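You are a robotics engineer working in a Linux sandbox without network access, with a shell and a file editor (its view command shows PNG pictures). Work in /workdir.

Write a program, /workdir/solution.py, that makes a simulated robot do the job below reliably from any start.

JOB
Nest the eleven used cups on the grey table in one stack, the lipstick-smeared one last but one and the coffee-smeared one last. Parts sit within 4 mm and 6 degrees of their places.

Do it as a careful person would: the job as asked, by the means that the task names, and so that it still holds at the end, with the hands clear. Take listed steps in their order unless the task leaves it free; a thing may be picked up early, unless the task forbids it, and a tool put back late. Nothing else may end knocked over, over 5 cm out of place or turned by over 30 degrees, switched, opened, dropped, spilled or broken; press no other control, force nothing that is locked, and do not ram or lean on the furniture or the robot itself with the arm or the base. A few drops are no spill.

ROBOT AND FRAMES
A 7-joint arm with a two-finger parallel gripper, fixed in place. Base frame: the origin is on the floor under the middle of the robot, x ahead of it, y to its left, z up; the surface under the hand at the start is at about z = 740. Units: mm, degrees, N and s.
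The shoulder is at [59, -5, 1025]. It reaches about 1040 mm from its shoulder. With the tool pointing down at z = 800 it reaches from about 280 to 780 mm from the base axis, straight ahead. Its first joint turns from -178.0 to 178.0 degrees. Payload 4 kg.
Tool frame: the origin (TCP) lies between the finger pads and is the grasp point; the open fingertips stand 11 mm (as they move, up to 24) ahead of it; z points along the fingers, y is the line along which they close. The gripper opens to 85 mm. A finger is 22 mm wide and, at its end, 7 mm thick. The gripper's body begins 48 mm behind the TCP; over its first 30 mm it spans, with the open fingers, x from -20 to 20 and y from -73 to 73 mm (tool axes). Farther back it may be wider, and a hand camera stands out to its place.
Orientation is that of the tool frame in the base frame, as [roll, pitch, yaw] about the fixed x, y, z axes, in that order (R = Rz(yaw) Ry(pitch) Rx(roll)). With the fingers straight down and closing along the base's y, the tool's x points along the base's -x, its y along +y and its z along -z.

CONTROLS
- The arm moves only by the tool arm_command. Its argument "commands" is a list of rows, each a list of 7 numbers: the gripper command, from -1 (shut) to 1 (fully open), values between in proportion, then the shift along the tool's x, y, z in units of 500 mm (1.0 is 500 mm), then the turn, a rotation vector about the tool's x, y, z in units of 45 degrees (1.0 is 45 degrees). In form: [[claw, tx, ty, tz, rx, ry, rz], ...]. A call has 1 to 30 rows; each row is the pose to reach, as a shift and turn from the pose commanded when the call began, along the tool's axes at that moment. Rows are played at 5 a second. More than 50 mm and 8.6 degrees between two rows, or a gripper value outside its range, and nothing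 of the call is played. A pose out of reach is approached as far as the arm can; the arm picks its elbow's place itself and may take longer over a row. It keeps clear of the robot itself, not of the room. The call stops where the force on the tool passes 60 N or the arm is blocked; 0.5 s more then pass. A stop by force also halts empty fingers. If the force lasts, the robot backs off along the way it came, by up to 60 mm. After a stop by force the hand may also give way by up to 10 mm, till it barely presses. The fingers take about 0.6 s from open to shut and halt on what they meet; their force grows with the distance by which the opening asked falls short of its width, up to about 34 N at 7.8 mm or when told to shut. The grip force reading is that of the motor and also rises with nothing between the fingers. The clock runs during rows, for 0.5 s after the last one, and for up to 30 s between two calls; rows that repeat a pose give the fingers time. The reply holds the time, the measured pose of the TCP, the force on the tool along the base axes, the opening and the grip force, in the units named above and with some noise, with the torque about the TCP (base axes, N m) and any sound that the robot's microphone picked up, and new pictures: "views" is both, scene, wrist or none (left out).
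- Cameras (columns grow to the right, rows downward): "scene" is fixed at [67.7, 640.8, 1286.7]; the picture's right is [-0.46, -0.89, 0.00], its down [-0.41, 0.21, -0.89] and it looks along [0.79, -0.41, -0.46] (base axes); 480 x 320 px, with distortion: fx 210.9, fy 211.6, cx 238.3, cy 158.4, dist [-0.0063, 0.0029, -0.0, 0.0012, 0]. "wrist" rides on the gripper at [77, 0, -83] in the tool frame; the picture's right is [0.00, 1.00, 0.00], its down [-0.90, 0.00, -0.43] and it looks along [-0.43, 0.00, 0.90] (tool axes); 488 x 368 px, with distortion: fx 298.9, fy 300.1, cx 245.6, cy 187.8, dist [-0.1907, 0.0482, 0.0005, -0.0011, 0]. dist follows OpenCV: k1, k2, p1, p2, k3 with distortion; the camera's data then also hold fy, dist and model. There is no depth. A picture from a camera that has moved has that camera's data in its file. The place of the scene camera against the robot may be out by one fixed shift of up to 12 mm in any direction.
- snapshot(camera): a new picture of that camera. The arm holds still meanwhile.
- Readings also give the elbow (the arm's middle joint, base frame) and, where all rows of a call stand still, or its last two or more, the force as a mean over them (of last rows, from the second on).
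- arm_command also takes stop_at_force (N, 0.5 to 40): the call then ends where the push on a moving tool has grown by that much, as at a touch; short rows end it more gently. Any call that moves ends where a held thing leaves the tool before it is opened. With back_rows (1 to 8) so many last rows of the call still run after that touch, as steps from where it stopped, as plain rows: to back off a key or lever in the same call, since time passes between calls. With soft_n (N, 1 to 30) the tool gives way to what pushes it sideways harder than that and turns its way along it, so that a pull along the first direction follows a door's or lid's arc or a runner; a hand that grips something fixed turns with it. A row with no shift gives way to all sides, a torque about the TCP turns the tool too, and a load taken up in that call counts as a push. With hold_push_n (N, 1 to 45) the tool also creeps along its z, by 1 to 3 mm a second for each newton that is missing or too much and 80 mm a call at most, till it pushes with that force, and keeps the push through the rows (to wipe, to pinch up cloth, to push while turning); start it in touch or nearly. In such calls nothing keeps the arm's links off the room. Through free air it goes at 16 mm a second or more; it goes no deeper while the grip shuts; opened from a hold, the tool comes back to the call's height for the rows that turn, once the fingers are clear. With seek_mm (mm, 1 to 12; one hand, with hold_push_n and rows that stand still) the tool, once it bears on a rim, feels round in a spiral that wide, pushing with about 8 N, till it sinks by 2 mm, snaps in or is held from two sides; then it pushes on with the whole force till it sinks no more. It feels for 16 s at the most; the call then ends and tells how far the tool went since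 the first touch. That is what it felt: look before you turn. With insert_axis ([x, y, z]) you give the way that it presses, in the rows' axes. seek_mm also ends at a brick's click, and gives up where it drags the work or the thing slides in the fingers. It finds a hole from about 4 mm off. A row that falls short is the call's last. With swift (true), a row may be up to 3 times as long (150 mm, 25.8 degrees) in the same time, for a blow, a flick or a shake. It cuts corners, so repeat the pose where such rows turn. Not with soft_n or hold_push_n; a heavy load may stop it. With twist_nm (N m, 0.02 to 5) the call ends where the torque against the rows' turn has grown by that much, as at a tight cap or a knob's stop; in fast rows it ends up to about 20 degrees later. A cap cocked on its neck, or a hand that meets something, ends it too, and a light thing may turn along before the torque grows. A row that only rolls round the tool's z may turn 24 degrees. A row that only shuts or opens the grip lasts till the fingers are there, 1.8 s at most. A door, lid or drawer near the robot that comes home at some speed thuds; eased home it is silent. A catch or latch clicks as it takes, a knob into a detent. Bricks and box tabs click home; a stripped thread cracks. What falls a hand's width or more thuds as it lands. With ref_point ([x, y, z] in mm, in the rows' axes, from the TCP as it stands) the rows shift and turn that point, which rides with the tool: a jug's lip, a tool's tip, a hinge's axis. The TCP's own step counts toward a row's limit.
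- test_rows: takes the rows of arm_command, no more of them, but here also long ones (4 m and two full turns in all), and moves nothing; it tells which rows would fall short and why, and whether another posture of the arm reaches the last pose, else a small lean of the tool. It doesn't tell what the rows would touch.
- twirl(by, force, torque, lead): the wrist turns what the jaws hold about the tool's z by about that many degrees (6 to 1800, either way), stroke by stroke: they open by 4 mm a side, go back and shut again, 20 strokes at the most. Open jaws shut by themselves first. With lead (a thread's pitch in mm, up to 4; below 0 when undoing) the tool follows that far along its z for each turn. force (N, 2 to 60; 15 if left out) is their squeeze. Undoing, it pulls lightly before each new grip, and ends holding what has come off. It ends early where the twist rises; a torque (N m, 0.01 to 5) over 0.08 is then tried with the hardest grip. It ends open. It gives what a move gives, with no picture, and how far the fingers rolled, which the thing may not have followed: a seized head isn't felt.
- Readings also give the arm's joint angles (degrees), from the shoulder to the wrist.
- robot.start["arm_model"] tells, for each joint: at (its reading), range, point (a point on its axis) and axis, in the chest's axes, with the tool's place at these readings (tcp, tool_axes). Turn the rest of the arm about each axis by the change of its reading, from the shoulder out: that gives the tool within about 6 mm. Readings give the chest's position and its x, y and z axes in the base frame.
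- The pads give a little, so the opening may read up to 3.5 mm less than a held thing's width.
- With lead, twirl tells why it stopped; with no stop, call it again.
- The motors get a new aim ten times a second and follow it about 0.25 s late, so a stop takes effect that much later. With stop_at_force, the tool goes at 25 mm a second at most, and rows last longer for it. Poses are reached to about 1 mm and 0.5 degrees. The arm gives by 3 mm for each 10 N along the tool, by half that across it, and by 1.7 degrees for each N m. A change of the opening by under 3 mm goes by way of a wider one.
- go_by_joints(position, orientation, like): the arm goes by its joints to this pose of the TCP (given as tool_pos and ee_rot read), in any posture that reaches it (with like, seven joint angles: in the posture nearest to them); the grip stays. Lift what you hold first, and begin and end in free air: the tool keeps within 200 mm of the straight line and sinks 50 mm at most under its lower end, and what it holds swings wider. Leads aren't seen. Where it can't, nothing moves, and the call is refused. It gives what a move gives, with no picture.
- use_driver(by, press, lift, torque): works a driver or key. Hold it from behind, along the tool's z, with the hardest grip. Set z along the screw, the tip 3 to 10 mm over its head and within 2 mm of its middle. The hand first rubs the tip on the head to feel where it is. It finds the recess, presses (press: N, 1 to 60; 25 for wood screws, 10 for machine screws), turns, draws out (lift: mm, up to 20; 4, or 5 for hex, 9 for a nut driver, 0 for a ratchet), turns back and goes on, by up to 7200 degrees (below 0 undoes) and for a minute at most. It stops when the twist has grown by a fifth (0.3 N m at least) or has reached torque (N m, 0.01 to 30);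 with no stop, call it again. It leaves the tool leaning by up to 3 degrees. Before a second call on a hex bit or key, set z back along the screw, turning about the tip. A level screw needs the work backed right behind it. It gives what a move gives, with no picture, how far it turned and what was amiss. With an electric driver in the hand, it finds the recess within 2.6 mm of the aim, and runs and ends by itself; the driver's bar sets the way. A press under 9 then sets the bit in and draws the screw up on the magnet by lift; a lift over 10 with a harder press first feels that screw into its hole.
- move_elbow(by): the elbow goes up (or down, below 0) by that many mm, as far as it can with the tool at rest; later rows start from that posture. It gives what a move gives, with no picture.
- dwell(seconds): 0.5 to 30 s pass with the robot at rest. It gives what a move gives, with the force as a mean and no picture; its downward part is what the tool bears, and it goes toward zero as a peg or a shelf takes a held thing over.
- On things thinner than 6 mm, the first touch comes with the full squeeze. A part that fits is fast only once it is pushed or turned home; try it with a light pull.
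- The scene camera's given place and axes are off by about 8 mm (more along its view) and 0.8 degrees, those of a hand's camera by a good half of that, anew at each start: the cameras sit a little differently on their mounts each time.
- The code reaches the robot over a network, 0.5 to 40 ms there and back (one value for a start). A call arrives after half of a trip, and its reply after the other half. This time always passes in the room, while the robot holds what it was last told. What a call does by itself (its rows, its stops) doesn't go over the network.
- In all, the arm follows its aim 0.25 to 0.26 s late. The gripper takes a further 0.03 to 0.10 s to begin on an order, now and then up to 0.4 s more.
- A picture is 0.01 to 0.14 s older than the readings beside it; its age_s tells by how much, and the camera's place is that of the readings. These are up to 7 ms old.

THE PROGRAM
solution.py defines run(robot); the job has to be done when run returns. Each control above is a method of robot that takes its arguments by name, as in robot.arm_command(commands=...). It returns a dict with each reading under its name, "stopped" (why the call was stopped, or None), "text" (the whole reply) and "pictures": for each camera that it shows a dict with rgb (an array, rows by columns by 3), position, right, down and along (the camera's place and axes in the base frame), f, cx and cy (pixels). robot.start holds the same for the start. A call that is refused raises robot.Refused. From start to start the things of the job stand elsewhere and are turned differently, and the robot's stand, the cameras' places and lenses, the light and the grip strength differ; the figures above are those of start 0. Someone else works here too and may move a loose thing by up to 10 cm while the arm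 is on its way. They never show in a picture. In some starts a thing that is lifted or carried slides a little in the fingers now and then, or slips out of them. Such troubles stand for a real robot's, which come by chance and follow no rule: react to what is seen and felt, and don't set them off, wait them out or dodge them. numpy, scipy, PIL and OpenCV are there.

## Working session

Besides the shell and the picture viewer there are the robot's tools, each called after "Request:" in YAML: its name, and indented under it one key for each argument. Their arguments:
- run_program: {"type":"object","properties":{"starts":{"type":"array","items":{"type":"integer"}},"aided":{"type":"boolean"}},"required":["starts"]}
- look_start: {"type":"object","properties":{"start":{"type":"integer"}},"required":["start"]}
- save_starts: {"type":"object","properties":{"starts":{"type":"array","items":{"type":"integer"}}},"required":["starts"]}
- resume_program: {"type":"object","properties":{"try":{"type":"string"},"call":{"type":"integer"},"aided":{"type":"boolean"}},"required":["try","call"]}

Start 0 reads:
clock: 0.0
tool_pos: [472.6, 156.9, 1057.0]
ee_rot: [180.0, 0.0, 180.0]
force: [-0.5, -0.4, -0.2]
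torque: [-0.01, -0.03, 0.03]
opening: 85.2
grip_force: 0.0
joint angles: [-10.0, 24.9, -47.5, 81.1, 18.3, 82.0, 142.6]
elbow: [229.7, -34.0, 1408.2]
chest position: [-0.1, -0.3, 1024.9]
chest axes: [[1.0, -0.0002, 0.0], [0.0002, 1.0, 0.0], [0.0, 0.0, 1.0]]
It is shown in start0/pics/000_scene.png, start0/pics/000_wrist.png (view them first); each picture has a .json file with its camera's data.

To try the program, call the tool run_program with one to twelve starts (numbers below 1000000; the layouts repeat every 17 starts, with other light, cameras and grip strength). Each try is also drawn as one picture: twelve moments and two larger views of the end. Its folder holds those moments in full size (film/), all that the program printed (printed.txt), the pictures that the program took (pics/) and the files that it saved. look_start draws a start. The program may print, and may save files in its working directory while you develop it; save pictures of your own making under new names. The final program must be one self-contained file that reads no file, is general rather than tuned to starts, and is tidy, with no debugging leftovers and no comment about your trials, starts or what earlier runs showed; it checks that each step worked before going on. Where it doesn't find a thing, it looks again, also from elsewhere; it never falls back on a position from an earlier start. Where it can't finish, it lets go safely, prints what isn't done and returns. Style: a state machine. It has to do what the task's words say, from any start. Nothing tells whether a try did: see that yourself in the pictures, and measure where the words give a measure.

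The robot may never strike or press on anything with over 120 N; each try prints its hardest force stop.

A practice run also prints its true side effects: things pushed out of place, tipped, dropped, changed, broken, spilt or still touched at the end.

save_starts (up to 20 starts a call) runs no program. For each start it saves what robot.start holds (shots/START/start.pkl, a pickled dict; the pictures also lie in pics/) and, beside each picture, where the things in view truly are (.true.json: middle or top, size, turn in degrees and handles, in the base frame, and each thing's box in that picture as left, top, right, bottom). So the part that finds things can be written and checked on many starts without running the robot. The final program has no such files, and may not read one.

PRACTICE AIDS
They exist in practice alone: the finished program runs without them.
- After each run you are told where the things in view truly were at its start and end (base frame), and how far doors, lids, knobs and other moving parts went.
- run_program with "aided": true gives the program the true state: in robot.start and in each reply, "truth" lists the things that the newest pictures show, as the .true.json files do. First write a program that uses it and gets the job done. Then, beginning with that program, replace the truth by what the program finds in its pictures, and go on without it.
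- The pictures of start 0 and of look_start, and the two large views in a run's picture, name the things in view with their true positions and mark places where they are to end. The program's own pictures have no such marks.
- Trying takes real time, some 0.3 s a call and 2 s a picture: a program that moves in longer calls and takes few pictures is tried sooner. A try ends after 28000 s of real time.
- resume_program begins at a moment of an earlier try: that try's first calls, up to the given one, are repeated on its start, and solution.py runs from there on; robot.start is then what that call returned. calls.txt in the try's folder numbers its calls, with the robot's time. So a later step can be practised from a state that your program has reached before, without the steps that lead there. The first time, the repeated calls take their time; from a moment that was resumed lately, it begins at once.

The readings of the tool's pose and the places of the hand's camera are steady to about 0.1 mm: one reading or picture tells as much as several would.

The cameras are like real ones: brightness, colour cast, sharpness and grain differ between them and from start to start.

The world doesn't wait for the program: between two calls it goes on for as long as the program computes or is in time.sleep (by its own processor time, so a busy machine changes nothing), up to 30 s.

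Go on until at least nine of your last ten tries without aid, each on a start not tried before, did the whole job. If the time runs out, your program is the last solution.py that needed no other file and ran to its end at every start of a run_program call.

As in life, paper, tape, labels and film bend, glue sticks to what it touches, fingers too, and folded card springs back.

```bash
cd /workdir; ls -laR . | head -50; cat start0/pics/*.json; nproc; free -g; python3 -c "import sys, numpy, scipy, cv2; print(sys.version, numpy.__version__, scipy.__version__, cv2.__version__)"
```

```text
.:
total 16
drwxr-xr-x  4 agent agent 4096 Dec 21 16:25 .
drwxr-xr-x 22 root  root  4096 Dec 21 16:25 ..
drwxr-xr-x  2 agent agent 4096 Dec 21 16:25 pics
drwxr-xr-x  3 agent agent 4096 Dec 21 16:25 start0

./pics:
total 8
drwxr-xr-x 2 agent agent 4096 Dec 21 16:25 .
drwxr-xr-x 4 agent agent 4096 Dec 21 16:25 ..

./start0:
total 12
drwxr-xr-x 3 agent agent 4096 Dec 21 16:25 .
drwxr-xr-x 4 agent agent 4096 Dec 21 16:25 ..
drwxr-xr-x 2 agent agent 4096 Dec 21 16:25 pics

./start0/pics:
total 536
drwxr-xr-x 2 agent agent   4096 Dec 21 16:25 .
drwxr-xr-x 3 agent agent   4096 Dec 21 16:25 ..
-rw-r--r-- 1 agent agent    272 Jan  1  1970 000_scene.json
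-rw-r--r-- 1 agent agent 246008 Jan  1  1970 000_scene.png
-rw-r--r-- 1 agent agent    270 Jan  1  1970 000_wrist.json
-rw-r--r-- 1 agent agent 281584 Jan  1  1970 000_wrist.png
{"position": [67.7, 640.8, 1286.7], "right": [-0.4616, -0.8871, 0.0], "down": [-0.4064, 0.2114, -0.8889], "along": [0.7886, -0.4103, -0.4581], "f": 210.9, "cx": 238.3, "cy": 158.4, "fy": 211.6, "dist": [-0.0063, 0.0029, -0.0, 0.0012, 0], "model": "radial", "age_s": 0.105}{"position": [395.8, 157.2, 1140.2], "right": [-0.001, 1.0, -0.0004], "down": [0.9023, 0.0011, 0.431], "along": [0.431, 0.0001, -0.9023], "f": 298.9, "cx": 245.6, "cy": 187.8, "fy": 300.1, "dist": [-0.1907, 0.0482, 0.0005, -0.0011, 0], "model": "radial", "age_s": 0.037}2
               total        used        free      shared  buff/cache   available
Mem:               3           0           3           0           0           3
Swap:              0           0           0
3.13.15 (main, Aug  5 2026, 12:25:43) [GCC 15.3.0] 2.3.5 1.16.1 4.12.0
```

View /workdir/start0/pics/000_scene.png

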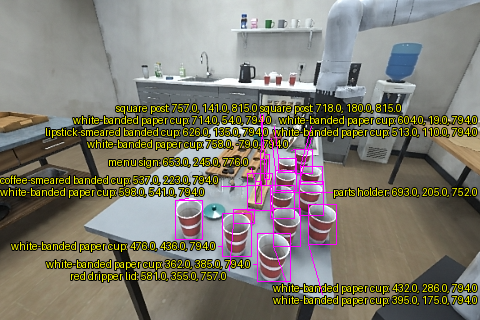

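View /workdir/start0/pics/000_wrist.png

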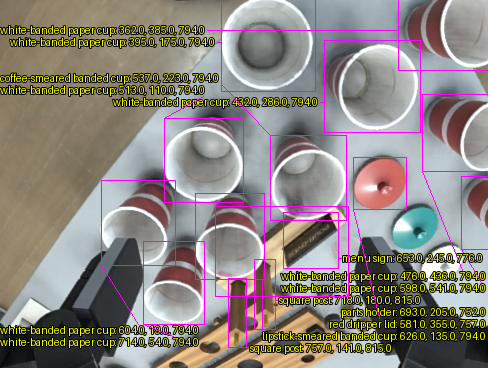

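Request:
save_starts:
  starts: [0,1,2,3,4,5,6,7,8,9,10,11,12,13,14,15,16]

```text
shots/0: start.pkl, pics/000_scene.true.json, pics/000_wrist.true.json
shots/1: start.pkl, pics/000_scene.true.json, pics/000_wrist.true.json
shots/2: start.pkl, pics/000_scene.true.json, pics/000_wrist.true.json
shots/3: start.pkl, pics/000_scene.true.json, pics/000_wrist.true.json
shots/4: start.pkl, pics/000_scene.true.json, pics/000_wrist.true.json
shots/5: start.pkl, pics/000_scene.true.json, pics/000_wrist.true.json
shots/6: start.pkl, pics/000_scene.true.json, pics/000_wrist.true.json
shots/7: start.pkl, pics/000_scene.true.json, pics/000_wrist.true.json
shots/8: start.pkl, pics/000_scene.true.json, pics/000_wrist.true.json
shots/9: start.pkl, pics/000_scene.true.json, pics/000_wrist.true.json
shots/10: start.pkl, pics/000_scene.true.json, pics/000_wrist.true.json
shots/11: start.pkl, pics/000_scene.true.json, pics/000_wrist.true.json
shots/12: start.pkl, pics/000_scene.true.json, pics/000_wrist.true.json
shots/13: start.pkl, pics/000_scene.true.json, pics/000_wrist.true.json
shots/14: start.pkl, pics/000_scene.true.json, pics/000_wrist.true.json
shots/15: start.pkl, pics/000_scene.true.json, pics/000_wrist.true.json
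shots/16: start.pkl, pics/000_scene.true.json, pics/000_wrist.true.json
```

```bash
cd /workdir; ls -la shots/0 shots/0/pics; cat shots/0/pics/000_scene.true.json; echo; python3 -c "
import pickle
d=pickle.load(open('shots/0/start.pkl','rb'))
for k,v in d.items():
    if k=='pictures':
        for c,p in v.items(): print(c,{a:(b if a!='rgb' else b.shape) for a,b in p.items()})
    else: print(k,v)
"
```

```text
shots/0:
total 992
drwxr-xr-x  3 agent agent    4096 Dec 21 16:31 .
drwxr-xr-x 19 agent agent    4096 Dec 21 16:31 ..
drwxr-xr-x  2 agent agent    4096 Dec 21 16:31 pics
-rw-r--r--  1 agent agent 1002436 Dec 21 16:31 start.pkl

shots/0/pics:
total 504
drwxr-xr-x 2 agent agent   4096 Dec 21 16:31 .
drwxr-xr-x 3 agent agent   4096 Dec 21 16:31 ..
-rw-r--r-- 1 agent agent    272 Jan  1  1970 000_scene.json
-rw-r--r-- 1 agent agent 228947 Jan  1  1970 000_scene.png
-rw-r--r-- 1 agent agent   2889 Jan  1  1970 000_scene.true.json
-rw-r--r-- 1 agent agent    270 Jan  1  1970 000_wrist.json
-rw-r--r-- 1 agent agent 260206 Jan  1  1970 000_wrist.png
-rw-r--r-- 1 agent agent   2855 Jan  1  1970 000_wrist.true.json
{"time_s": 0.0, "things": [{"name": "white-banded paper cup", "centre": [432.0, 286.0, 794.0], "size": [83.0, 83.0, 108.0], "yaw": 51.0, "tilt": 0, "foot_top_z": [740.0, 848.0], "box": [273, 208, 300, 246]}, {"name": "white-banded paper cup", "centre": [395.0, 175.0, 794.0], "size": [83.0, 83.0, 108.0], "yaw": -136.0, "tilt": 0, "foot_top_z": [740.0, 848.0], "box": [308, 204, 336, 244]}, {"name": "white-banded paper cup", "centre": [758.0, -79.0, 794.0], "size": [83.0, 83.0, 108.0], "yaw": 96.0, "tilt": 0, "foot_top_z": [740.0, 848.0], "box": [295, 149, 312, 173]}, {"name": "white-banded paper cup", "centre": [513.0, 110.0, 794.0], "size": [83.0, 83.0, 108.0],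 "yaw": 180.0, "tilt": 0, "foot_top_z": [740.0, 848.0], "box": [299, 181, 323, 215]}, {"name": "white-banded paper cup", "centre": [476.0, 436.0, 794.0], "size": [83.0, 83.0, 108.0], "yaw": -139.0, "tilt": 0, "foot_top_z": [740.0, 848.0], "box": [222, 213, 251, 256]}, {"name": "white-banded paper cup", "centre": [604.0, 19.0, 794.0], "size": [83.0, 83.0, 108.0], "yaw": -87.0, "tilt": 0, "foot_top_z": [740.0, 848.0], "box": [300, 166, 322, 184]}, {"name": "white-banded paper cup", "centre": [714.0, 54.0, 794.0], "size": [83.0, 83.0, 108.0], "yaw": -41.0, "tilt": 0, "foot_top_z": [740.0, 848.0], "box": [278, 158, 296, 172]}, {"name": "white-banded paper cup", "centre": [362.0, 385.0, 794.0], "size": [83.0, 83.0, 108.0], "yaw": 36.0, "tilt": 0, "foot_top_z": [740.0, 848.0], "box": [257, 233, 290, 281]}, {"name": "white-banded paper cup", "centre": [598.0, 541.0, 794.0], "size": [83.0, 83.0, 108.0], "yaw": 148.0, "tilt": 0, "foot_top_z": [740.0, 848.0], "box": [175, 200, 202, 239]}, {"name": "lipstick-smeared banded cup", "centre": [626.0, 135.0, 794.0], "size": [83.0, 83.0, 108.0], "yaw": -15.0, "tilt": 0, "foot_top_z": [740.0, 848.0], "box": [275, 170, 296, 190]}, {"name": "coffee-smeared banded cup", "centre": [537.0, 223.0, 794.0], "size": [83.0, 83.0, 108.0], "yaw": -15.0, "tilt": 0, "foot_top_z": [740.0, 848.0], "box": [270, 185, 294, 218]}, {"name": "menu sign", "centre": [653.0, 245.0, 776.0], "size": [90.0, 5.0, 60.0], "yaw": 135.0, "tilt": 0, "foot_top_z": [746.0, 806.0], "box": [255, 181, 261, 203]}, {"name": "square post", "centre": [718.0, 180.0, 815.0], "size": [18.0, 18.0, 138.0], "yaw": 135.0, "tilt": 0, "foot_top_z": [746.0, 884.0], "box": [260, 159, 266, 185]}, {"name": "parts holder", "centre": [693.0, 205.0, 752.0], "size": [230.0, 60.0, 24.0], "yaw": 135.0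, "tilt": 0, "foot_top_z": [740.0, 764.0], "box": [247, 173, 272, 210]}, {"name": "square post", "centre": [757.0, 141.0, 815.0], "size": [18.0, 18.0, 138.0], "yaw": 135.0, "tilt": 0, "foot_top_z": [746.0, 884.0], "box": [264, 154, 269, 179]}, {"name": "red dripper lid", "centre": [581.0, 355.0, 757.0], "size": [84.0, 84.0, 35.0], "yaw": 135.0, "tilt": 0, "foot_top_z": [740.0, 775.0], "box": [233, 209, 254, 223]}]}
stopped None
text clock: 0.0
tool_pos: [472.6, 156.9, 1057.0]
ee_rot: [180.0, 0.0, 180.0]
force: [-0.5, -0.4, -0.2]
torque: [-0.01, -0.03, 0.03]
opening: 85.2
grip_force: 0.0
joint angles: [-10.0, 24.9, -47.5, 81.1, 18.3, 82.0, 142.6]
elbow: [229.7, -34.0, 1408.2]
chest position: [-0.1, -0.3, 1024.9]
chest axes: [[1.0, -0.0002, 0.0], [0.0002, 1.0, 0.0], [0.0, 0.0, 1.0]]
clock 0.0
tool_pos [472.6, 156.9, 1057.0]
ee_rot [180.0, 0.0, 180.0]
force [-0.5, -0.4, -0.2]
torque [-0.01, -0.03, 0.03]
opening 85.2
grip_force 0.0
joint angles [-10.0, 24.9, -47.5, 81.1, 18.3, 82.0, 142.6]
elbow [229.7, -34.0, 1408.2]
chest position [-0.1, -0.3, 1024.9]
chest axes [[1.0, -0.0002, 0.0], [0.0002, 1.0, 0.0], [0.0, 0.0, 1.0]]
scene {'position': array([  67.7,  640.8, 1286.7]), 'right': array([-0.4616, -0.8871,  0.    ]), 'down': array([-0.4064,  0.2114, -0.8889]), 'along': array([ 0.7886, -0.4103, -0.4581]), 'f': 210.9, 'cx': 238.3, 'cy': 158.4, 'fy': 211.6, 'dist': array([-0.0063,  0.0029, -0.    ,  0.0012,  0.    ]), 'model': 'radial', 'age_s': 0.105, 'rgb': (320, 480, 3)}
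wrist {'position': array([ 395.8,  157.2, 1140.2]), 'right': array([-1.e-03,  1.e+00, -4.e-04]), 'down': array([0.9023, 0.0011, 0.431 ]), 'along': array([ 4.310e-01,  1.000e-04, -9.023e-01]), 'f': 298.9, 'cx': 245.6, 'cy': 187.8, 'fy': 300.1, 'dist': array([-0.1907,  0.0482,  0.0005, -0.0011,  0.    ]), 'model': 'radial', 'age_s': 0.037, 'rgb': (368, 488, 3)}
arm_model {'at': [-9.97, 24.88, -47.52, 81.06, 18.28, 81.97, 142.58], 'range': [[-175.0, 175.0], [-126.0, 126.0], [-175.0, 175.0], [2.0, 145.0], [-175.0, 175.0], [-117.0, 117.0], [-175.0, 175.0]], 'point': [[60.0, 0.0, -128.4], [59.1, -5.3, 0.0], [145.2, -26.9, 190.8], [228.9, -37.2, 383.7], [389.4, 93.1, 356.5], [472.6, 156.9, 341.7], [472.5, 157.0, 174.3]], 'axis': [[0.0, 0.0, 1.0], [0.1731, 0.9849, 0.0], [-0.4144, 0.0729, -0.9072], [-0.542, 0.781, 0.3103], [-0.7866, -0.6014, 0.1397], [-0.6074, 0.7944, -0.0003], [-0.0002, 0.0002, 1.0]], 'slides': [False, False, False, False, False, False, False], 'tcp': [472.6, 157.0, 32.2], 'tool_axes': [[-1.0, 0.0003, -0.0002], [0.0003, 1.0, -0.0002], [0.0002, -0.0002, -1.0]]}
```

```bash
cd /workdir; cat > /tmp/ls.py <<'E'
import pickle, json, numpy as np
for s in range(17):
    d=pickle.load(open(f'shots/{s}/start.pkl','rb'))
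    print('---',s,d['tool_pos'],d['ee_rot'],d['joint angles'], d['chest position'], 'scene',d['scene']['position'],d['scene']['along'], d['scene']['f'], 'wr f',d['wrist']['f'], d['wrist']['dist'][:2]) if 'scene' in d else print(d.keys())
    th={}
    for c in ('scene','wrist'):
        for t in json.load(open(f'shots/{s}/pics/000_{c}.true.json'))['things']:
            th[(t['name'],tuple(t['centre']))]=t
    for t in sorted(th.values(),key=lambda t:t['name']):
        print('   ',t['name'],t['centre'],t['size'],t['yaw'],t['tilt'],t['foot_top_z'], {k:v for k,v in t.items() if k not in('name','centre','size','yaw','tilt','foot_top_z','box')})
E
python3 /tmp/ls.py > /tmp/ls.txt; head -130 /tmp/ls.txt
```

```text
dict_keys(['stopped', 'text', 'clock', 'tool_pos', 'ee_rot', 'force', 'torque', 'opening', 'grip_force', 'joint angles', 'elbow', 'chest position', 'chest axes', 'pictures', 'arm_model'])
    coffee-smeared banded cup [537.0, 223.0, 794.0] [83.0, 83.0, 108.0] -15.0 0 [740.0, 848.0] {}
    lipstick-smeared banded cup [626.0, 135.0, 794.0] [83.0, 83.0, 108.0] -15.0 0 [740.0, 848.0] {}
    menu sign [653.0, 245.0, 776.0] [90.0, 5.0, 60.0] 135.0 0 [746.0, 806.0] {}
    parts holder [693.0, 205.0, 752.0] [230.0, 60.0, 24.0] 135.0 0 [740.0, 764.0] {}
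    red dripper lid [581.0, 355.0, 757.0] [84.0, 84.0, 35.0] 135.0 0 [740.0, 775.0] {}
    square post [718.0, 180.0, 815.0] [18.0, 18.0, 138.0] 135.0 0 [746.0, 884.0] {}
    square post [757.0, 141.0, 815.0] [18.0, 18.0, 138.0] 135.0 0 [746.0, 884.0] {}
    white-banded paper cup [432.0, 286.0, 794.0] [83.0, 83.0, 108.0] 51.0 0 [740.0, 848.0] {}
    white-banded paper cup [395.0, 175.0, 794.0] [83.0, 83.0, 108.0] -136.0 0 [740.0, 848.0] {}
    white-banded paper cup [758.0, -79.0, 794.0] [83.0, 83.0, 108.0] 96.0 0 [740.0, 848.0] {}
    white-banded paper cup [513.0, 110.0, 794.0] [83.0, 83.0, 108.0] 180.0 0 [740.0, 848.0] {}
    white-banded paper cup [476.0, 436.0, 794.0] [83.0, 83.0, 108.0] -139.0 0 [740.0, 848.0] {}
    white-banded paper cup [604.0, 19.0, 794.0] [83.0, 83.0, 108.0] -87.0 0 [740.0, 848.0] {}
    white-banded paper cup [714.0, 54.0, 794.0] [83.0, 83.0, 108.0] -41.0 0 [740.0, 848.0] {}
    white-banded paper cup [362.0, 385.0, 794.0] [83.0, 83.0, 108.0] 36.0 0 [740.0, 848.0] {}
    white-banded paper cup [598.0, 541.0, 794.0] [83.0, 83.0, 108.0] 148.0 0 [740.0, 848.0] {}
dict_keys(['stopped', 'text', 'clock', 'tool_pos', 'ee_rot', 'force', 'torque', 'opening', 'grip_force', 'joint angles', 'elbow', 'chest position', 'chest axes', 'pictures', 'arm_model'])
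    coffee-smeared banded cup [222.0, 438.0, 794.0] [83.0, 83.0, 108.0] 30.0 0 [740.0, 848.0] {}
    lipstick-smeared banded cup [347.0, 438.0, 794.0] [83.0, 83.0, 108.0] 30.0 0 [740.0, 848.0] {}
    menu sign [288.0, 535.0, 776.0] [90.0, 5.0, 60.0] -180.0 0 [746.0, 806.0] {}
    parts holder [345.0, 535.0, 752.0] [230.0, 60.0, 24.0] -180.0 0 [740.0, 764.0] {}
    square post [380.0, 535.0, 815.0] [18.0, 18.0, 138.0] -180.0 0 [746.0, 884.0] {}
    square post [435.0, 535.0, 815.0] [18.0, 18.0, 138.0] -180.0 0 [746.0, 884.0] {}
    white-banded paper cup [97.0, 438.0, 794.0] [83.0, 83.0, 108.0] 90.0 0 [740.0, 848.0] {}
    white-banded paper cup [160.0, 341.0, 794.0] [83.0, 83.0, 108.0] 135.0 0 [740.0, 848.0] {}
    white-banded paper cup [576.0, 328.0, 794.0] [83.0, 83.0, 108.0] -170.0 0 [740.0, 848.0] {}
    white-banded paper cup [285.0, 341.0, 794.0] [83.0, 83.0, 108.0] -135.0 0 [740.0, 848.0] {}
    white-banded paper cup [16.0, 545.0, 794.0] [83.0, 83.0, 108.0] 167.0 0 [740.0, 848.0] {}
    white-banded paper cup [410.0, 341.0, 794.0] [83.0, 83.0, 108.0] -45.0 0 [740.0, 848.0] {}
    white-banded paper cup [472.0, 438.0, 794.0] [83.0, 83.0, 108.0] 0.0 0 [740.0, 848.0] {}
    white-banded paper cup [35.0, 341.0, 794.0] [83.0, 83.0, 108.0] 45.0 0 [740.0, 848.0] {}
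    white-banded paper cup [39.0, 676.0, 794.0] [83.0, 83.0, 108.0] 88.0 0 [740.0, 848.0] {}
dict_keys(['stopped', 'text', 'clock', 'tool_pos', 'ee_rot', 'force', 'torque', 'opening', 'grip_force', 'joint angles', 'elbow', 'chest position', 'chest axes', 'pictures', 'arm_model'])
    coffee-smeared banded cup [530.0, 159.0, 794.0] [83.0, 83.0, 108.0] -20.0 0 [740.0, 848.0] {}
    lipstick-smeared banded cup [626.0, 64.0, 794.0] [83.0, 83.0, 108.0] -15.0 0 [740.0, 848.0] {}
    menu sign [653.0, 175.0, 776.0] [90.0, 5.0, 60.0] 135.0 0 [746.0, 806.0] {}
    square post [718.0, 109.0, 815.0] [18.0, 18.0, 138.0] 135.0 0 [746.0, 884.0] {}
    square post [757.0, 71.0, 815.0] [18.0, 18.0, 138.0] 135.0 0 [746.0, 884.0] {}
    white-banded paper cup [446.0, 258.0, 794.0] [83.0, 83.0, 108.0] 40.0 0 [740.0, 848.0] {}
    white-banded paper cup [425.0, 128.0, 794.0] [83.0, 83.0, 108.0] 90.0 0 [740.0, 848.0] {}
    white-banded paper cup [792.0, -120.0, 794.0] [83.0, 83.0, 108.0] 119.0 0 [740.0, 848.0] {}
    white-banded paper cup [513.0, 39.0, 794.0] [83.0, 83.0, 108.0] 180.0 0 [740.0, 848.0] {}
    white-banded paper cup [493.0, 363.0, 794.0] [83.0, 83.0, 108.0] -128.0 0 [740.0, 848.0] {}
    white-banded paper cup [602.0, -49.0, 794.0] [83.0, 83.0, 108.0] -90.0 0 [740.0, 848.0] {}
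    white-banded paper cup [716.0, -12.0, 794.0] [83.0, 83.0, 108.0] -44.0 0 [740.0, 848.0] {}
    white-banded paper cup [337.0, 216.0, 794.0] [83.0, 83.0, 108.0] 0.0 0 [740.0, 848.0] {}
    white-banded paper cup [577.0, 481.0, 794.0] [83.0, 83.0, 108.0] 47.0 0 [740.0, 848.0] {}
dict_keys(['stopped', 'text', 'clock', 'tool_pos', 'ee_rot', 'force', 'torque', 'opening', 'grip_force', 'joint angles', 'elbow', 'chest position', 'chest axes', 'pictures', 'arm_model'])
    coffee-smeared banded cup [502.0, 188.0, 794.0] [83.0, 83.0, 108.0] -15.0 0 [740.0, 848.0] {}
    lipstick-smeared banded cup [590.0, 100.0, 794.0] [83.0, 83.0, 108.0] -15.0 0 [740.0, 848.0] {}
    red dripper lid [546.0, 319.0, 757.0] [84.0, 84.0, 35.0] 135.0 0 [740.0, 775.0] {}
    white-banded paper cup [414.0, 276.0, 794.0] [83.0, 83.0, 108.0] 45.0 0 [740.0, 848.0] {}
    white-banded paper cup [390.0, 163.0, 794.0] [83.0, 83.0, 108.0] 90.0 0 [740.0, 848.0] {}
    white-banded paper cup [704.0, -127.0, 794.0] [83.0, 83.0, 108.0] -109.0 0 [740.0, 848.0] {}
    white-banded paper cup [478.0, 75.0, 794.0] [83.0, 83.0, 108.0] 180.0 0 [740.0, 848.0] {}
    white-banded paper cup [445.0, 422.0, 794.0] [83.0, 83.0, 108.0] -138.0 0 [740.0, 848.0] {}
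    white-banded paper cup [566.0, -14.0, 794.0] [83.0, 83.0, 108.0] -90.0 0 [740.0, 848.0] {}
    white-banded paper cup [679.0, 11.0, 794.0] [83.0, 83.0, 108.0] -45.0 0 [740.0, 848.0] {}
    white-banded paper cup [301.0, 252.0, 794.0] [83.0, 83.0, 108.0] 0.0 0 [740.0, 848.0] {}
    white-banded paper cup [568.0, 504.0, 794.0] [83.0, 83.0, 108.0] 28.0 0 [740.0, 848.0] {}
dict_keys(['stopped', 'text', 'clock', 'tool_pos', 'ee_rot', 'force', 'torque', 'opening', 'grip_force', 'joint angles', 'elbow', 'chest position', 'chest axes', 'pictures', 'arm_model'])
    coffee-smeared banded cup [531.0, 92.0, 794.0] [83.0, 83.0, 108.0] -30.0 0 [740.0, 848.0] {}
    lipstick-smeared banded cup [626.0, -6.0, 794.0] [83.0, 83.0, 108.0] -15.0 0 [740.0, 848.0] {}
    menu sign [653.0, 104.0, 776.0] [90.0, 5.0, 60.0] 135.0 0 [746.0, 806.0] {}
    parts holder [693.0, 63.0, 752.0] [230.0, 60.0, 24.0] 135.0 0 [740.0, 764.0] {}
    red dripper lid [581.0, 213.0, 757.0] [84.0, 84.0, 35.0] 135.0 0 [740.0, 775.0] {}
    square post [718.0, 39.0, 815.0] [18.0, 18.0, 138.0] 135.0 0 [746.0, 884.0] {}
    square post [757.0, 0.0, 815.0] [18.0, 18.0, 138.0] 135.0 0 [746.0, 884.0] {}
    white-banded paper cup [443.0, 186.0, 794.0] [83.0, 83.0, 108.0] 55.0 0 [740.0, 848.0] {}
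    white-banded paper cup [425.0, 57.0, 794.0] [83.0, 83.0, 108.0] 90.0 0 [740.0, 848.0] {}
    white-banded paper cup [708.0, -239.0, 794.0] [83.0, 83.0, 108.0] 134.0 0 [740.0, 848.0] {}
    white-banded paper cup [513.0, -31.0, 794.0] [83.0, 83.0, 108.0] 180.0 0 [740.0, 848.0] {}
    white-banded paper cup [486.0, 312.0, 794.0] [83.0, 83.0, 108.0] -133.0 0 [740.0, 848.0] {}
    white-banded paper cup [602.0, -120.0, 794.0] [83.0, 83.0, 108.0] -90.0 0 [740.0, 848.0] {}
    white-banded paper cup [714.0, -95.0, 794.0] [83.0, 83.0, 108.0] -45.0 0 [740.0, 848.0] {}
    white-banded paper cup [337.0, 146.0, 794.0] [83.0, 83.0, 108.0] 0.0 0 [740.0, 848.0] {}
    white-banded paper cup [603.0, 408.0, 794.0] [83.0, 83.0, 108.0] 24.0 0 [740.0, 848.0] {}
dict_keys(['stopped', 'text', 'clock', 'tool_pos', 'ee_rot', 'force', 'torque', 'opening', 'grip_force', 'joint angles', 'elbow', 'chest position', 'chest axes', 'pictures', 'arm_model'])
    coffee-smeared banded cup [444.0, -101.0, 794.0] [83.0, 83.0, 108.0] -81.0 0 [740.0, 848.0] {}
    lipstick-smeared banded cup [433.0, -246.0, 794.0] [83.0, 83.0, 108.0] -73.0 0 [740.0, 848.0] {}
    menu sign [535.0, -188.0, 776.0] [90.0, 5.0, 60.0] 90.0 0 [746.0, 806.0] {}
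    parts holder [535.0, -245.0, 752.0] [230.0, 60.0, 24.0] 90.0 0 [740.0, 764.0] {}
    square post [535.0, -335.0, 815.0] [18.0, 18.0, 138.0] 90.0 0 [746.0, 884.0] {}
    square post [535.0, -280.0, 815.0] [18.0, 18.0, 138.0] 90.0 0 [746.0, 884.0] {}
    white-banded paper cup [448.0, 16.0, 794.0] [83.0, 83.0, 108.0] -5.0 0 [740.0, 848.0] {}
    white-banded paper cup [341.0, -60.0, 794.0] [83.0, 83.0, 108.0] 45.0 0 [740.0, 848.0] {}
    white-banded paper cup [332.0, -452.0, 794.0] [83.0, 83.0, 108.0] 79.0 0 [740.0, 848.0] {}
    white-banded paper cup [341.0, -185.0, 794.0] [83.0, 83.0, 108.0] 135.0 0 [740.0, 848.0] {}
    white-banded paper cup [550.0, 65.0, 794.0] [83.0, 83.0, 108.0] -180.0 0 [740.0, 848.0] {}
    white-banded paper cup [318.0, -305.0, 794.0] [83.0, 83.0, 108.0] -92.0 0 [740.0, 848.0] {}
    white-banded paper cup [438.0, -372.0, 794.0] [83.0, 83.0, 108.0] -90.0 0 [740.0, 848.0] {}
    white-banded paper cup [341.0, 65.0, 794.0] [83.0, 83.0, 108.0] -45.0 0 [740.0, 848.0] {}
    white-banded paper cup [680.0, 55.0, 794.0] [83.0, 83.0, 108.0] -168.0 0 [740.0, 848.0] {}
dict_keys(['stopped', 'text', 'clock', 'tool_pos', 'ee_rot', 'force', 'torque', 'opening', 'grip_force', 'joint angles', 'elbow', 'chest position', 'chest axes', 'pictures', 'arm_model'])
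    coffee-smeared banded cup [440.0, -167.0, 794.0] [83.0, 83.0, 108.0] -67.0 0 [740.0, 848.0] {}
    lipstick-smeared banded cup [438.0, -297.0, 794.0] [83.0, 83.0, 108.0] -60.0 0 [740.0, 848.0] {}
    white-banded paper cup [450.0, -39.0, 794.0] [83.0, 83.0, 108.0] 2.0 0 [740.0, 848.0] {}
    white-banded paper cup [341.0, -110.0, 794.0] [83.0, 83.0, 108.0] 45.0 0 [740.0, 848.0] {}
    white-banded paper cup [334.0, -501.0, 794.0] [83.0, 83.0, 108.0] 95.0 0 [740.0, 848.0] {}
    white-banded paper cup [341.0, -235.0, 794.0] [83.0, 83.0, 108.0] 135.0 0 [740.0, 848.0] {}
    white-banded paper cup [558.0, 29.0, 794.0] [83.0, 83.0, 108.0] 178.0 0 [740.0, 848.0] {}
    white-banded paper cup [339.0, -369.0, 794.0] [83.0, 83.0, 108.0] -135.0 0 [740.0, 848.0] {}
    white-banded paper cup [438.0, -422.0, 794.0] [83.0, 83.0, 108.0] -90.0 0 [740.0, 848.0] {}
    white-banded paper cup [341.0, 15.0, 794.0] [83.0, 83.0, 108.0] -45.0 0 [740.0, 848.0] {}
    white-banded paper cup [694.0, 22.0, 794.0] [83.0, 83.0, 108.0] 14.0 0 [740.0, 848.0] {}
dict_keys(['stopped', 'text', 'clock', 'tool_pos', 'ee_rot', 'force', 'torque', 'opening', 'grip_force', 'joint angles', 'elbow', 'chest position', 'chest axes', 'pictures', 'arm_model'])
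    coffee-smeared banded cup [467.0, 223.0, 794.0] [83.0, 83.0, 108.0] -15.0 0 [740.0, 848.0] {}
    lipstick-smeared banded cup [555.0, 135.0, 794.0] [83.0, 83.0, 108.0] -15.0 0 [740.0, 848.0] {}
    red dripper lid [511.0, 355.0, 757.0] [84.0, 84.0, 35.0] 135.0 0 [740.0, 775.0] {}
    white-banded paper cup [378.0, 312.0, 794.0] [83.0, 83.0, 108.0] 45.0 0 [740.0, 848.0] {}
    white-banded paper cup [354.0, 199.0, 794.0] [83.0, 83.0, 108.0] 90.0 0 [740.0, 848.0] {}
    white-banded paper cup [667.0, -80.0, 794.0] [83.0, 83.0, 108.0] 140.0 0 [740.0, 848.0] {}
    white-banded paper cup [443.0, 110.0, 794.0] [83.0, 83.0, 108.0] 180.0 0 [740.0, 848.0] {}
    white-banded paper cup [392.0, 446.0, 794.0] [83.0, 83.0, 108.0] -54.0 0 [740.0, 848.0] {}
    white-banded paper cup [531.0, 22.0, 794.0] [83.0, 83.0, 108.0] -90.0 0 [740.0, 848.0] {}
    white-banded paper cup [643.0, 47.0, 794.0] [83.0, 83.0, 108.0] -45.0 0 [740.0, 848.0] {}
    white-banded paper cup [266.0, 287.0, 794.0] [83.0, 83.0, 108.0] 0.0 0 [740.0, 848.0] {}
    white-banded paper cup [484.0, 510.0, 794.0] [83.0, 83.0, 108.0] 40.0 0 [740.0, 848.0] {}
dict_keys(['stopped', 'text', 'clock', 'tool_pos', 'ee_rot', 'force', 'torque', 'opening', 'grip_force', 'joint angles', 'elbow', 'chest position', 'chest axes', 'pictures', 'arm_model'])
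    coffee-smeared banded cup [573.0, 259.0, 794.0] [83.0, 83.0, 108.0] -15.0 0 [740.0, 848.0] {}
    lipstick-smeared banded cup [661.0, 170.0, 794.0] [83.0, 83.0, 108.0] -15.0 0 [740.0, 848.0] {}
    white-banded paper cup [488.0, 353.0, 794.0] [83.0, 83.0, 108.0] 41.0 0 [740.0, 848.0] {}
    white-banded paper cup [460.0, 234.0, 794.0] [83.0, 83.0, 108.0] 90.0 0 [740.0, 848.0] {}
    white-banded paper cup [734.0, -66.0, 794.0] [83.0, 83.0, 108.0] 147.0 0 [740.0, 848.0] {}
    white-banded paper cup [549.0, 146.0, 794.0] [83.0, 83.0, 108.0] 180.0 0 [740.0, 848.0] {}
    white-banded paper cup [505.0, 483.0, 794.0] [83.0, 83.0, 108.0] -132.0 0 [740.0, 848.0] {}
    white-banded paper cup [637.0, 57.0, 794.0] [83.0, 83.0, 108.0] -90.0 0 [740.0, 848.0] {}
    white-banded paper cup [750.0, 82.0, 794.0] [83.0, 83.0, 108.0] -45.0 0 [740.0, 848.0] {}
    white-banded paper cup [372.0, 322.0, 794.0] [83.0, 83.0, 108.0] 0.0 0 [740.0, 848.0] {}
```

```bash
cd /workdir; cat > /tmp/ls.py <<'E'
import pickle, json, numpy as np
import cv2
ims=[];ws=[]
for s in range(17):
    d=pickle.load(open(f'shots/{s}/start.pkl','rb'))
    P=d['pictures']
    print('---',s,d['tool_pos'],d['ee_rot'],d['joint angles'], d['chest position'], 'scene',P['scene']['position'],P['scene']['along'], P['scene']['f'], 'wr f',P['wrist']['f'], P['wrist']['dist'][:2], P['wrist']['rgb'].shape)
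    th={}
    for c in ('scene','wrist'):
        for t in json.load(open(f'shots/{s}/pics/000_{c}.true.json'))['things']:
            th[(t['name'],tuple(t['centre']))]=t
    cups=np.array([t['centre'][:2] for t in th.values() if 'cup' in t['name']])
    D=np.linalg.norm(cups[:,None]-cups[None],axis=2)+np.eye(len(cups))*1e4
    r=np.linalg.norm(cups-[60,0],axis=1)
    print('   n',len(cups),'mind',D.min().round(),'r',r.min().round(),r.max().round(),'x',cups[:,0].min(),cups[:,0].max(),'y',cups[:,1].min(),cups[:,1].max(), set((t['name'],tuple(t['size']),t['tilt'],t['foot_top_z'][0]) for t in th.values() if 'cup' in t['name']), set(t['name'] for t in th.values() if 'cup' not in t['name']))
    ims.append(P['scene']['rgb']); ws.append(P['wrist']['rgb'])
def mont(L,n):
    L=L+[np.zeros_like(L[0])]*((-len(L))%n)
    return np.vstack([np.hstack(L[i:i+n]) for i in range(0,len(L),n)])[:,:,::-1]
cv2.imwrite('/tmp/sc1.png',mont(ims[:9],3));cv2.imwrite('/tmp/sc2.png',mont(ims[9:],3))
cv2.imwrite('/tmp/w1.png',mont(ws[:9],3));cv2.imwrite('/tmp/w2.png',mont(ws[9:],3))
E
python3 /tmp/ls.py
```

```text
--- 0 [472.6, 156.9, 1057.0] [180.0, 0.0, 180.0] [-10.0, 24.9, -47.5, 81.1, 18.3, 82.0, 142.6] [-0.1, -0.3, 1024.9] scene [  67.7  640.8 1286.7] [ 0.7886 -0.4103 -0.4581] 210.9 wr f 298.9 [-0.1907  0.0482] (368, 488, 3)
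   n 11 mind 115.0 r 378.0 763.0 x 362.0 758.0 y -79.0 541.0 {('white-banded paper cup', (83.0, 83.0, 108.0), 0, 740.0), ('lipstick-smeared banded cup', (83.0, 83.0, 108.0), 0, 740.0), ('coffee-smeared banded cup', (83.0, 83.0, 108.0), 0, 740.0)} {'menu sign', 'square post', 'parts holder', 'red dripper lid'}
--- 1 [311.2, 292.7, 1081.3] [180.0, 0.0, 180.0] [48.5, 10.3, -0.8, 88.5, 0.2, 81.2, 130.7] [-0.1, -0.1, 1024.8] scene [ 219.2  638.4 1277.8] [-0.0347 -0.5151 -0.8564] 164.4 wr f 298.9 [-0.1907  0.0482] (368, 488, 3)
   n 11 mind 115.0 r 342.0 676.0 x 16.0 576.0 y 328.0 676.0 {('white-banded paper cup', (83.0, 83.0, 108.0), 0, 740.0), ('lipstick-smeared banded cup', (83.0, 83.0, 108.0), 0, 740.0), ('coffee-smeared banded cup', (83.0, 83.0, 108.0), 0, 740.0)} {'menu sign', 'square post', 'parts holder'}
--- 2 [440.1, -53.8, 1088.4] [-180.0, 0.1, 180.0] [-137.0, -39.6, -78.1, 86.3, -39.4, 100.3, -126.1] [0.0, 0.2, 1024.8] scene [ 231.8  490.1 1440.6] [ 0.5264 -0.4423 -0.7261] 251.7 wr f 298.9 [-0.1907  0.0482] (368, 488, 3)
   n 11 mind 109.0 r 351.0 742.0 x 337.0 792.0 y -120.0 481.0 {('white-banded paper cup', (83.0, 83.0, 108.0), 0, 740.0), ('lipstick-smeared banded cup', (83.0, 83.0, 108.0), 0, 740.0), ('coffee-smeared banded cup', (83.0, 83.0, 108.0), 0, 740.0)} {'menu sign', 'square post'}
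--- 3 [213.0, 407.5, 998.7] [180.0, 0.0, 180.0] [67.6, 19.8, -2.3, 91.2, 0.8, 69.0, 109.9] [-0.1, 0.1, 1024.7] scene [ 219.8 -481.6 1444.1] [-0.0083  0.819  -0.5737] 211.9 wr f 298.9 [-0.1907  0.0482] (368, 488, 3)
   n 11 mind 115.0 r 349.0 716.0 x 301.0 704.0 y -127.0 504.0 {('white-banded paper cup', (83.0, 83.0, 108.0), 0, 740.0), ('lipstick-smeared banded cup', (83.0, 83.0, 108.0), 0, 740.0), ('coffee-smeared banded cup', (83.0, 83.0, 108.0), 0, 740.0)} {'red dripper lid'}
--- 4 [459.1, -29.7, 1075.4] [-180.0, 0.1, 179.9] [123.0, -43.1, 79.6, 88.7, 42.8, 98.0, 140.3] [0.1, 0.1, 1024.7] scene [  55.7  484.5 1441.8] [ 0.2519 -0.6902 -0.6783] 227.6 wr f 298.9 [-0.1907  0.0482] (368, 488, 3)
   n 11 mind 112.0 r 313.0 691.0 x 337.0 714.0 y -239.0 408.0 {('white-banded paper cup', (83.0, 83.0, 108.0), 0, 740.0), ('lipstick-smeared banded cup', (83.0, 83.0, 108.0), 0, 740.0), ('coffee-smeared banded cup', (83.0, 83.0, 108.0), 0, 740.0)} {'menu sign', 'square post', 'parts holder', 'red dripper lid'}
--- 5 [303.7, -345.1, 1083.8] [-180.0, 0.0, -180.0] [-54.4, 15.2, 0.7, 81.6, -0.2, 83.2, -124.9] [0.1, -0.1, 1024.9] scene [ 404.4  483.9 1441.9] [ 0.1989 -0.7155 -0.6697] 227.8 wr f 298.9 [-0.1907  0.0482] (368, 488, 3)
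   n 11 mind 110.0 r 287.0 622.0 x 318.0 680.0 y -452.0 65.0 {('white-banded paper cup', (83.0, 83.0, 108.0), 0, 740.0), ('lipstick-smeared banded cup', (83.0, 83.0, 108.0), 0, 740.0), ('coffee-smeared banded cup', (83.0, 83.0, 108.0), 0, 740.0)} {'menu sign', 'square post', 'parts holder'}
--- 6 [478.0, 246.1, 1073.5] [180.0, 0.0, 180.0] [16.0, 26.1, -24.2, 70.0, 10.4, 86.0, 141.3] [0.0, -0.1, 1024.7] scene [ 406.6 -489.9 1438.1] [ 0.2959  0.4515 -0.8418] 164.4 wr f 298.9 [-0.1907  0.0482] (368, 488, 3)
   n 11 mind 112.0 r 281.0 634.0 x 334.0 694.0 y -501.0 29.0 {('white-banded paper cup', (83.0, 83.0, 108.0), 0, 740.0), ('lipstick-smeared banded cup', (83.0, 83.0, 108.0), 0, 740.0), ('coffee-smeared banded cup', (83.0, 83.0, 108.0), 0, 740.0)} set()
--- 7 [241.1, 391.5, 1094.3] [-180.0, 0.0, 180.0] [73.0, 16.2, 11.3, 78.5, -3.1, 85.6, 118.0] [-0.0, 0.0, 1024.8] scene [ 396.3  493.  1435.9] [-0.1655 -0.3135 -0.9351] 185.5 wr f 298.9 [-0.1907  0.0482] (368, 488, 3)
   n 11 mind 112.0 r 353.0 663.0 x 266.0 667.0 y -80.0 510.0 {('white-banded paper cup', (83.0, 83.0, 108.0), 0, 740.0), ('lipstick-smeared banded cup', (83.0, 83.0, 108.0), 0, 740.0), ('coffee-smeared banded cup', (83.0, 83.0, 108.0), 0, 740.0)} {'red dripper lid'}
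--- 8 [425.7, -72.2, 1082.5] [180.0, 0.0, -180.0] [-138.5, -40.0, -76.0, 89.0, -39.3, 99.7, -121.4] [-0.1, 0.1, 1024.9] scene [ 229.6  640.6 1439. ] [ 0.4291 -0.4204 -0.7995] 183.5 wr f 298.9 [-0.1907  0.0482] (368, 488, 3)
   n 11 mind 115.0 r 448.0 824.0 x 372.0 750.0 y -66.0 580.0 {('white-banded paper cup', (83.0, 83.0, 108.0), 0, 740.0), ('lipstick-smeared banded cup', (83.0, 83.0, 108.0), 0, 740.0), ('coffee-smeared banded cup', (83.0, 83.0, 108.0), 0, 740.0)} set()
--- 9 [504.4, -46.9, 1039.2] [-180.0, 0.1, 179.9] [-48.0, 49.3, -92.9, 82.2, 49.8, 97.2, 141.9] [-0.1, -0.0, 1024.8] scene [  66.9  492.8 1444.1] [ 0.7554 -0.3179 -0.5729] 204.0 wr f 298.9 [-0.1907  0.0482] (368, 488, 3)
   n 11 mind 112.0 r 348.0 718.0 x 332.0 728.0 y -174.0 465.0 {('white-banded paper cup', (83.0, 83.0, 108.0), 0, 740.0), ('lipstick-smeared banded cup', (83.0, 83.0, 108.0), 0, 740.0), ('coffee-smeared banded cup', (83.0, 83.0, 108.0), 0, 740.0)} {'menu sign', 'square post', 'parts holder', 'coffee glass'}
--- 10 [242.8, 408.4, 1044.3] [-180.0, 0.0, -180.0] [64.3, 19.6, -2.0, 82.9, 0.7, 77.6, 113.7] [0.1, 0.1, 1024.7] scene [ 400.5  494.3 1435.3] [ 0.0225 -0.2552 -0.9666] 198.3 wr f 298.9 [-0.1907  0.0482] (368, 488, 3)
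   n 11 mind 94.0 r 448.0 790.0 x 372.0 769.0 y -63.0 559.0 {('white-banded paper cup', (83.0, 83.0, 108.0), 0, 740.0), ('lipstick-smeared banded cup', (83.0, 83.0, 108.0), 0, 740.0), ('coffee-smeared banded cup', (83.0, 83.0, 108.0), 0, 740.0)} set()
--- 11 [291.4, 434.6, 1006.8] [-180.0, 0.0, -180.0] [61.7, 26.8, -0.2, 78.8, 0.1, 74.5, 118.1] [0.1, -0.1, 1024.8] scene [  65.1 -492.2 1442.2] [ 0.6709  0.347  -0.6554] 207.8 wr f 298.9 [-0.1907  0.0482] (368, 488, 3)
   n 11 mind 114.0 r 301.0 716.0 x 301.0 759.0 y -154.0 417.0 {('white-banded paper cup', (83.0, 83.0, 108.0), 0, 740.0), ('lipstick-smeared banded cup', (83.0, 83.0, 108.0), 0, 740.0), ('coffee-smeared banded cup', (83.0, 83.0, 108.0), 0, 740.0)} {'teal dripper lid', 'red dripper lid'}
--- 12 [468.6, 49.2, 1068.9] [-180.0, 0.0, -180.0] [-31.7, 22.6, -56.6, 84.6, 18.9, 82.8, 154.8] [-0.1, -0.0, 1024.8] scene [  64.8  491.9 1282.2] [ 0.6612 -0.3596 -0.6584] 212.9 wr f 298.9 [-0.1907  0.0482] (368, 488, 3)
   n 11 mind 115.0 r 265.0 693.0 x 301.0 705.0 y -253.0 344.0 {('white-banded paper cup', (83.0, 83.0, 108.0), 0, 740.0), ('lipstick-smeared banded cup', (83.0, 83.0, 108.0), 0, 740.0), ('coffee-smeared banded cup', (83.0, 83.0, 108.0), 0, 740.0)} {'square post', 'coffee glass', 'menu sign', 'parts holder', 'red dripper lid'}
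--- 13 [509.1, -190.3, 1020.3] [-180.0, 0.0, -180.0] [0.5, 28.3, 38.7, 79.1, -17.6, 78.6, -141.8] [0.0, -0.0, 1024.7] scene [  64.3  489.9 1442.9] [ 0.6352 -0.4496 -0.628 ] 248.7 wr f 298.9 [-0.1907  0.0482] (368, 488, 3)
   n 11 mind 102.0 r 313.0 663.0 x 337.0 709.0 y -208.0 401.0 {('white-banded paper cup', (83.0, 83.0, 108.0), 0, 740.0), ('lipstick-smeared banded cup', (83.0, 83.0, 108.0), 0, 740.0), ('coffee-smeared banded cup', (83.0, 83.0, 108.0), 0, 740.0)} {'menu sign', 'square post', 'parts holder'}
--- 14 [455.7, -59.6, 1104.7] [180.0, 0.0, -180.0] [10.3, 12.1, 24.6, 82.8, -5.0, 86.2, -165.9] [0.1, 0.1, 1024.7] scene [ 402.2 -633.3 1282.1] [ 0.0994  0.7408 -0.6643] 200.2 wr f 298.9 [-0.1907  0.0482] (368, 488, 3)
   n 11 mind 107.0 r 281.0 621.0 x 314.0 680.0 y -468.0 26.0 {('white-banded paper cup', (83.0, 83.0, 108.0), 0, 740.0), ('lipstick-smeared banded cup', (83.0, 83.0, 108.0), 0, 740.0), ('coffee-smeared banded cup', (83.0, 83.0, 108.0), 0, 740.0)} {'square post', 'coffee glass', 'menu sign', 'teal dripper lid', 'red dripper lid'}
--- 15 [220.4, 403.6, 1045.0] [180.0, 0.0, -180.0] [65.8, 17.8, -3.3, 85.2, 1.0, 77.0, 110.8] [0.1, 0.1, 1024.9] scene [ 398.2  495.5 1435. ] [-0.0771 -0.2022 -0.9763] 201.1 wr f 298.9 [-0.1907  0.0482] (368, 488, 3)
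   n 11 mind 112.0 r 349.0 730.0 x 231.0 664.0 y -14.0 572.0 {('white-banded paper cup', (83.0, 83.0, 108.0), 0, 740.0), ('lipstick-smeared banded cup', (83.0, 83.0, 108.0), 0, 740.0), ('coffee-smeared banded cup', (83.0, 83.0, 108.0), 0, 740.0)} {'menu sign', 'red dripper lid'}
--- 16 [344.4, 252.1, 1084.7] [-180.0, 0.0, -180.0] [31.9, 9.9, -11.5, 88.6, 2.0, 81.6, 136.4] [-0.0, -0.1, 1024.7] scene [  68.8  645.2 1285.7] [ 0.8367 -0.2117 -0.5051] 217.3 wr f 298.9 [-0.1907  0.0482] (368, 488, 3)
   n 11 mind 107.0 r 398.0 718.0 x 333.0 771.0 y -50.0 508.0 {('white-banded paper cup', (83.0, 83.0, 108.0), 0, 740.0), ('lipstick-smeared banded cup', (83.0, 83.0, 108.0), 0, 740.0), ('coffee-smeared banded cup', (83.0, 83.0, 108.0), 0, 740.0)} {'menu sign', 'red dripper lid'}
```

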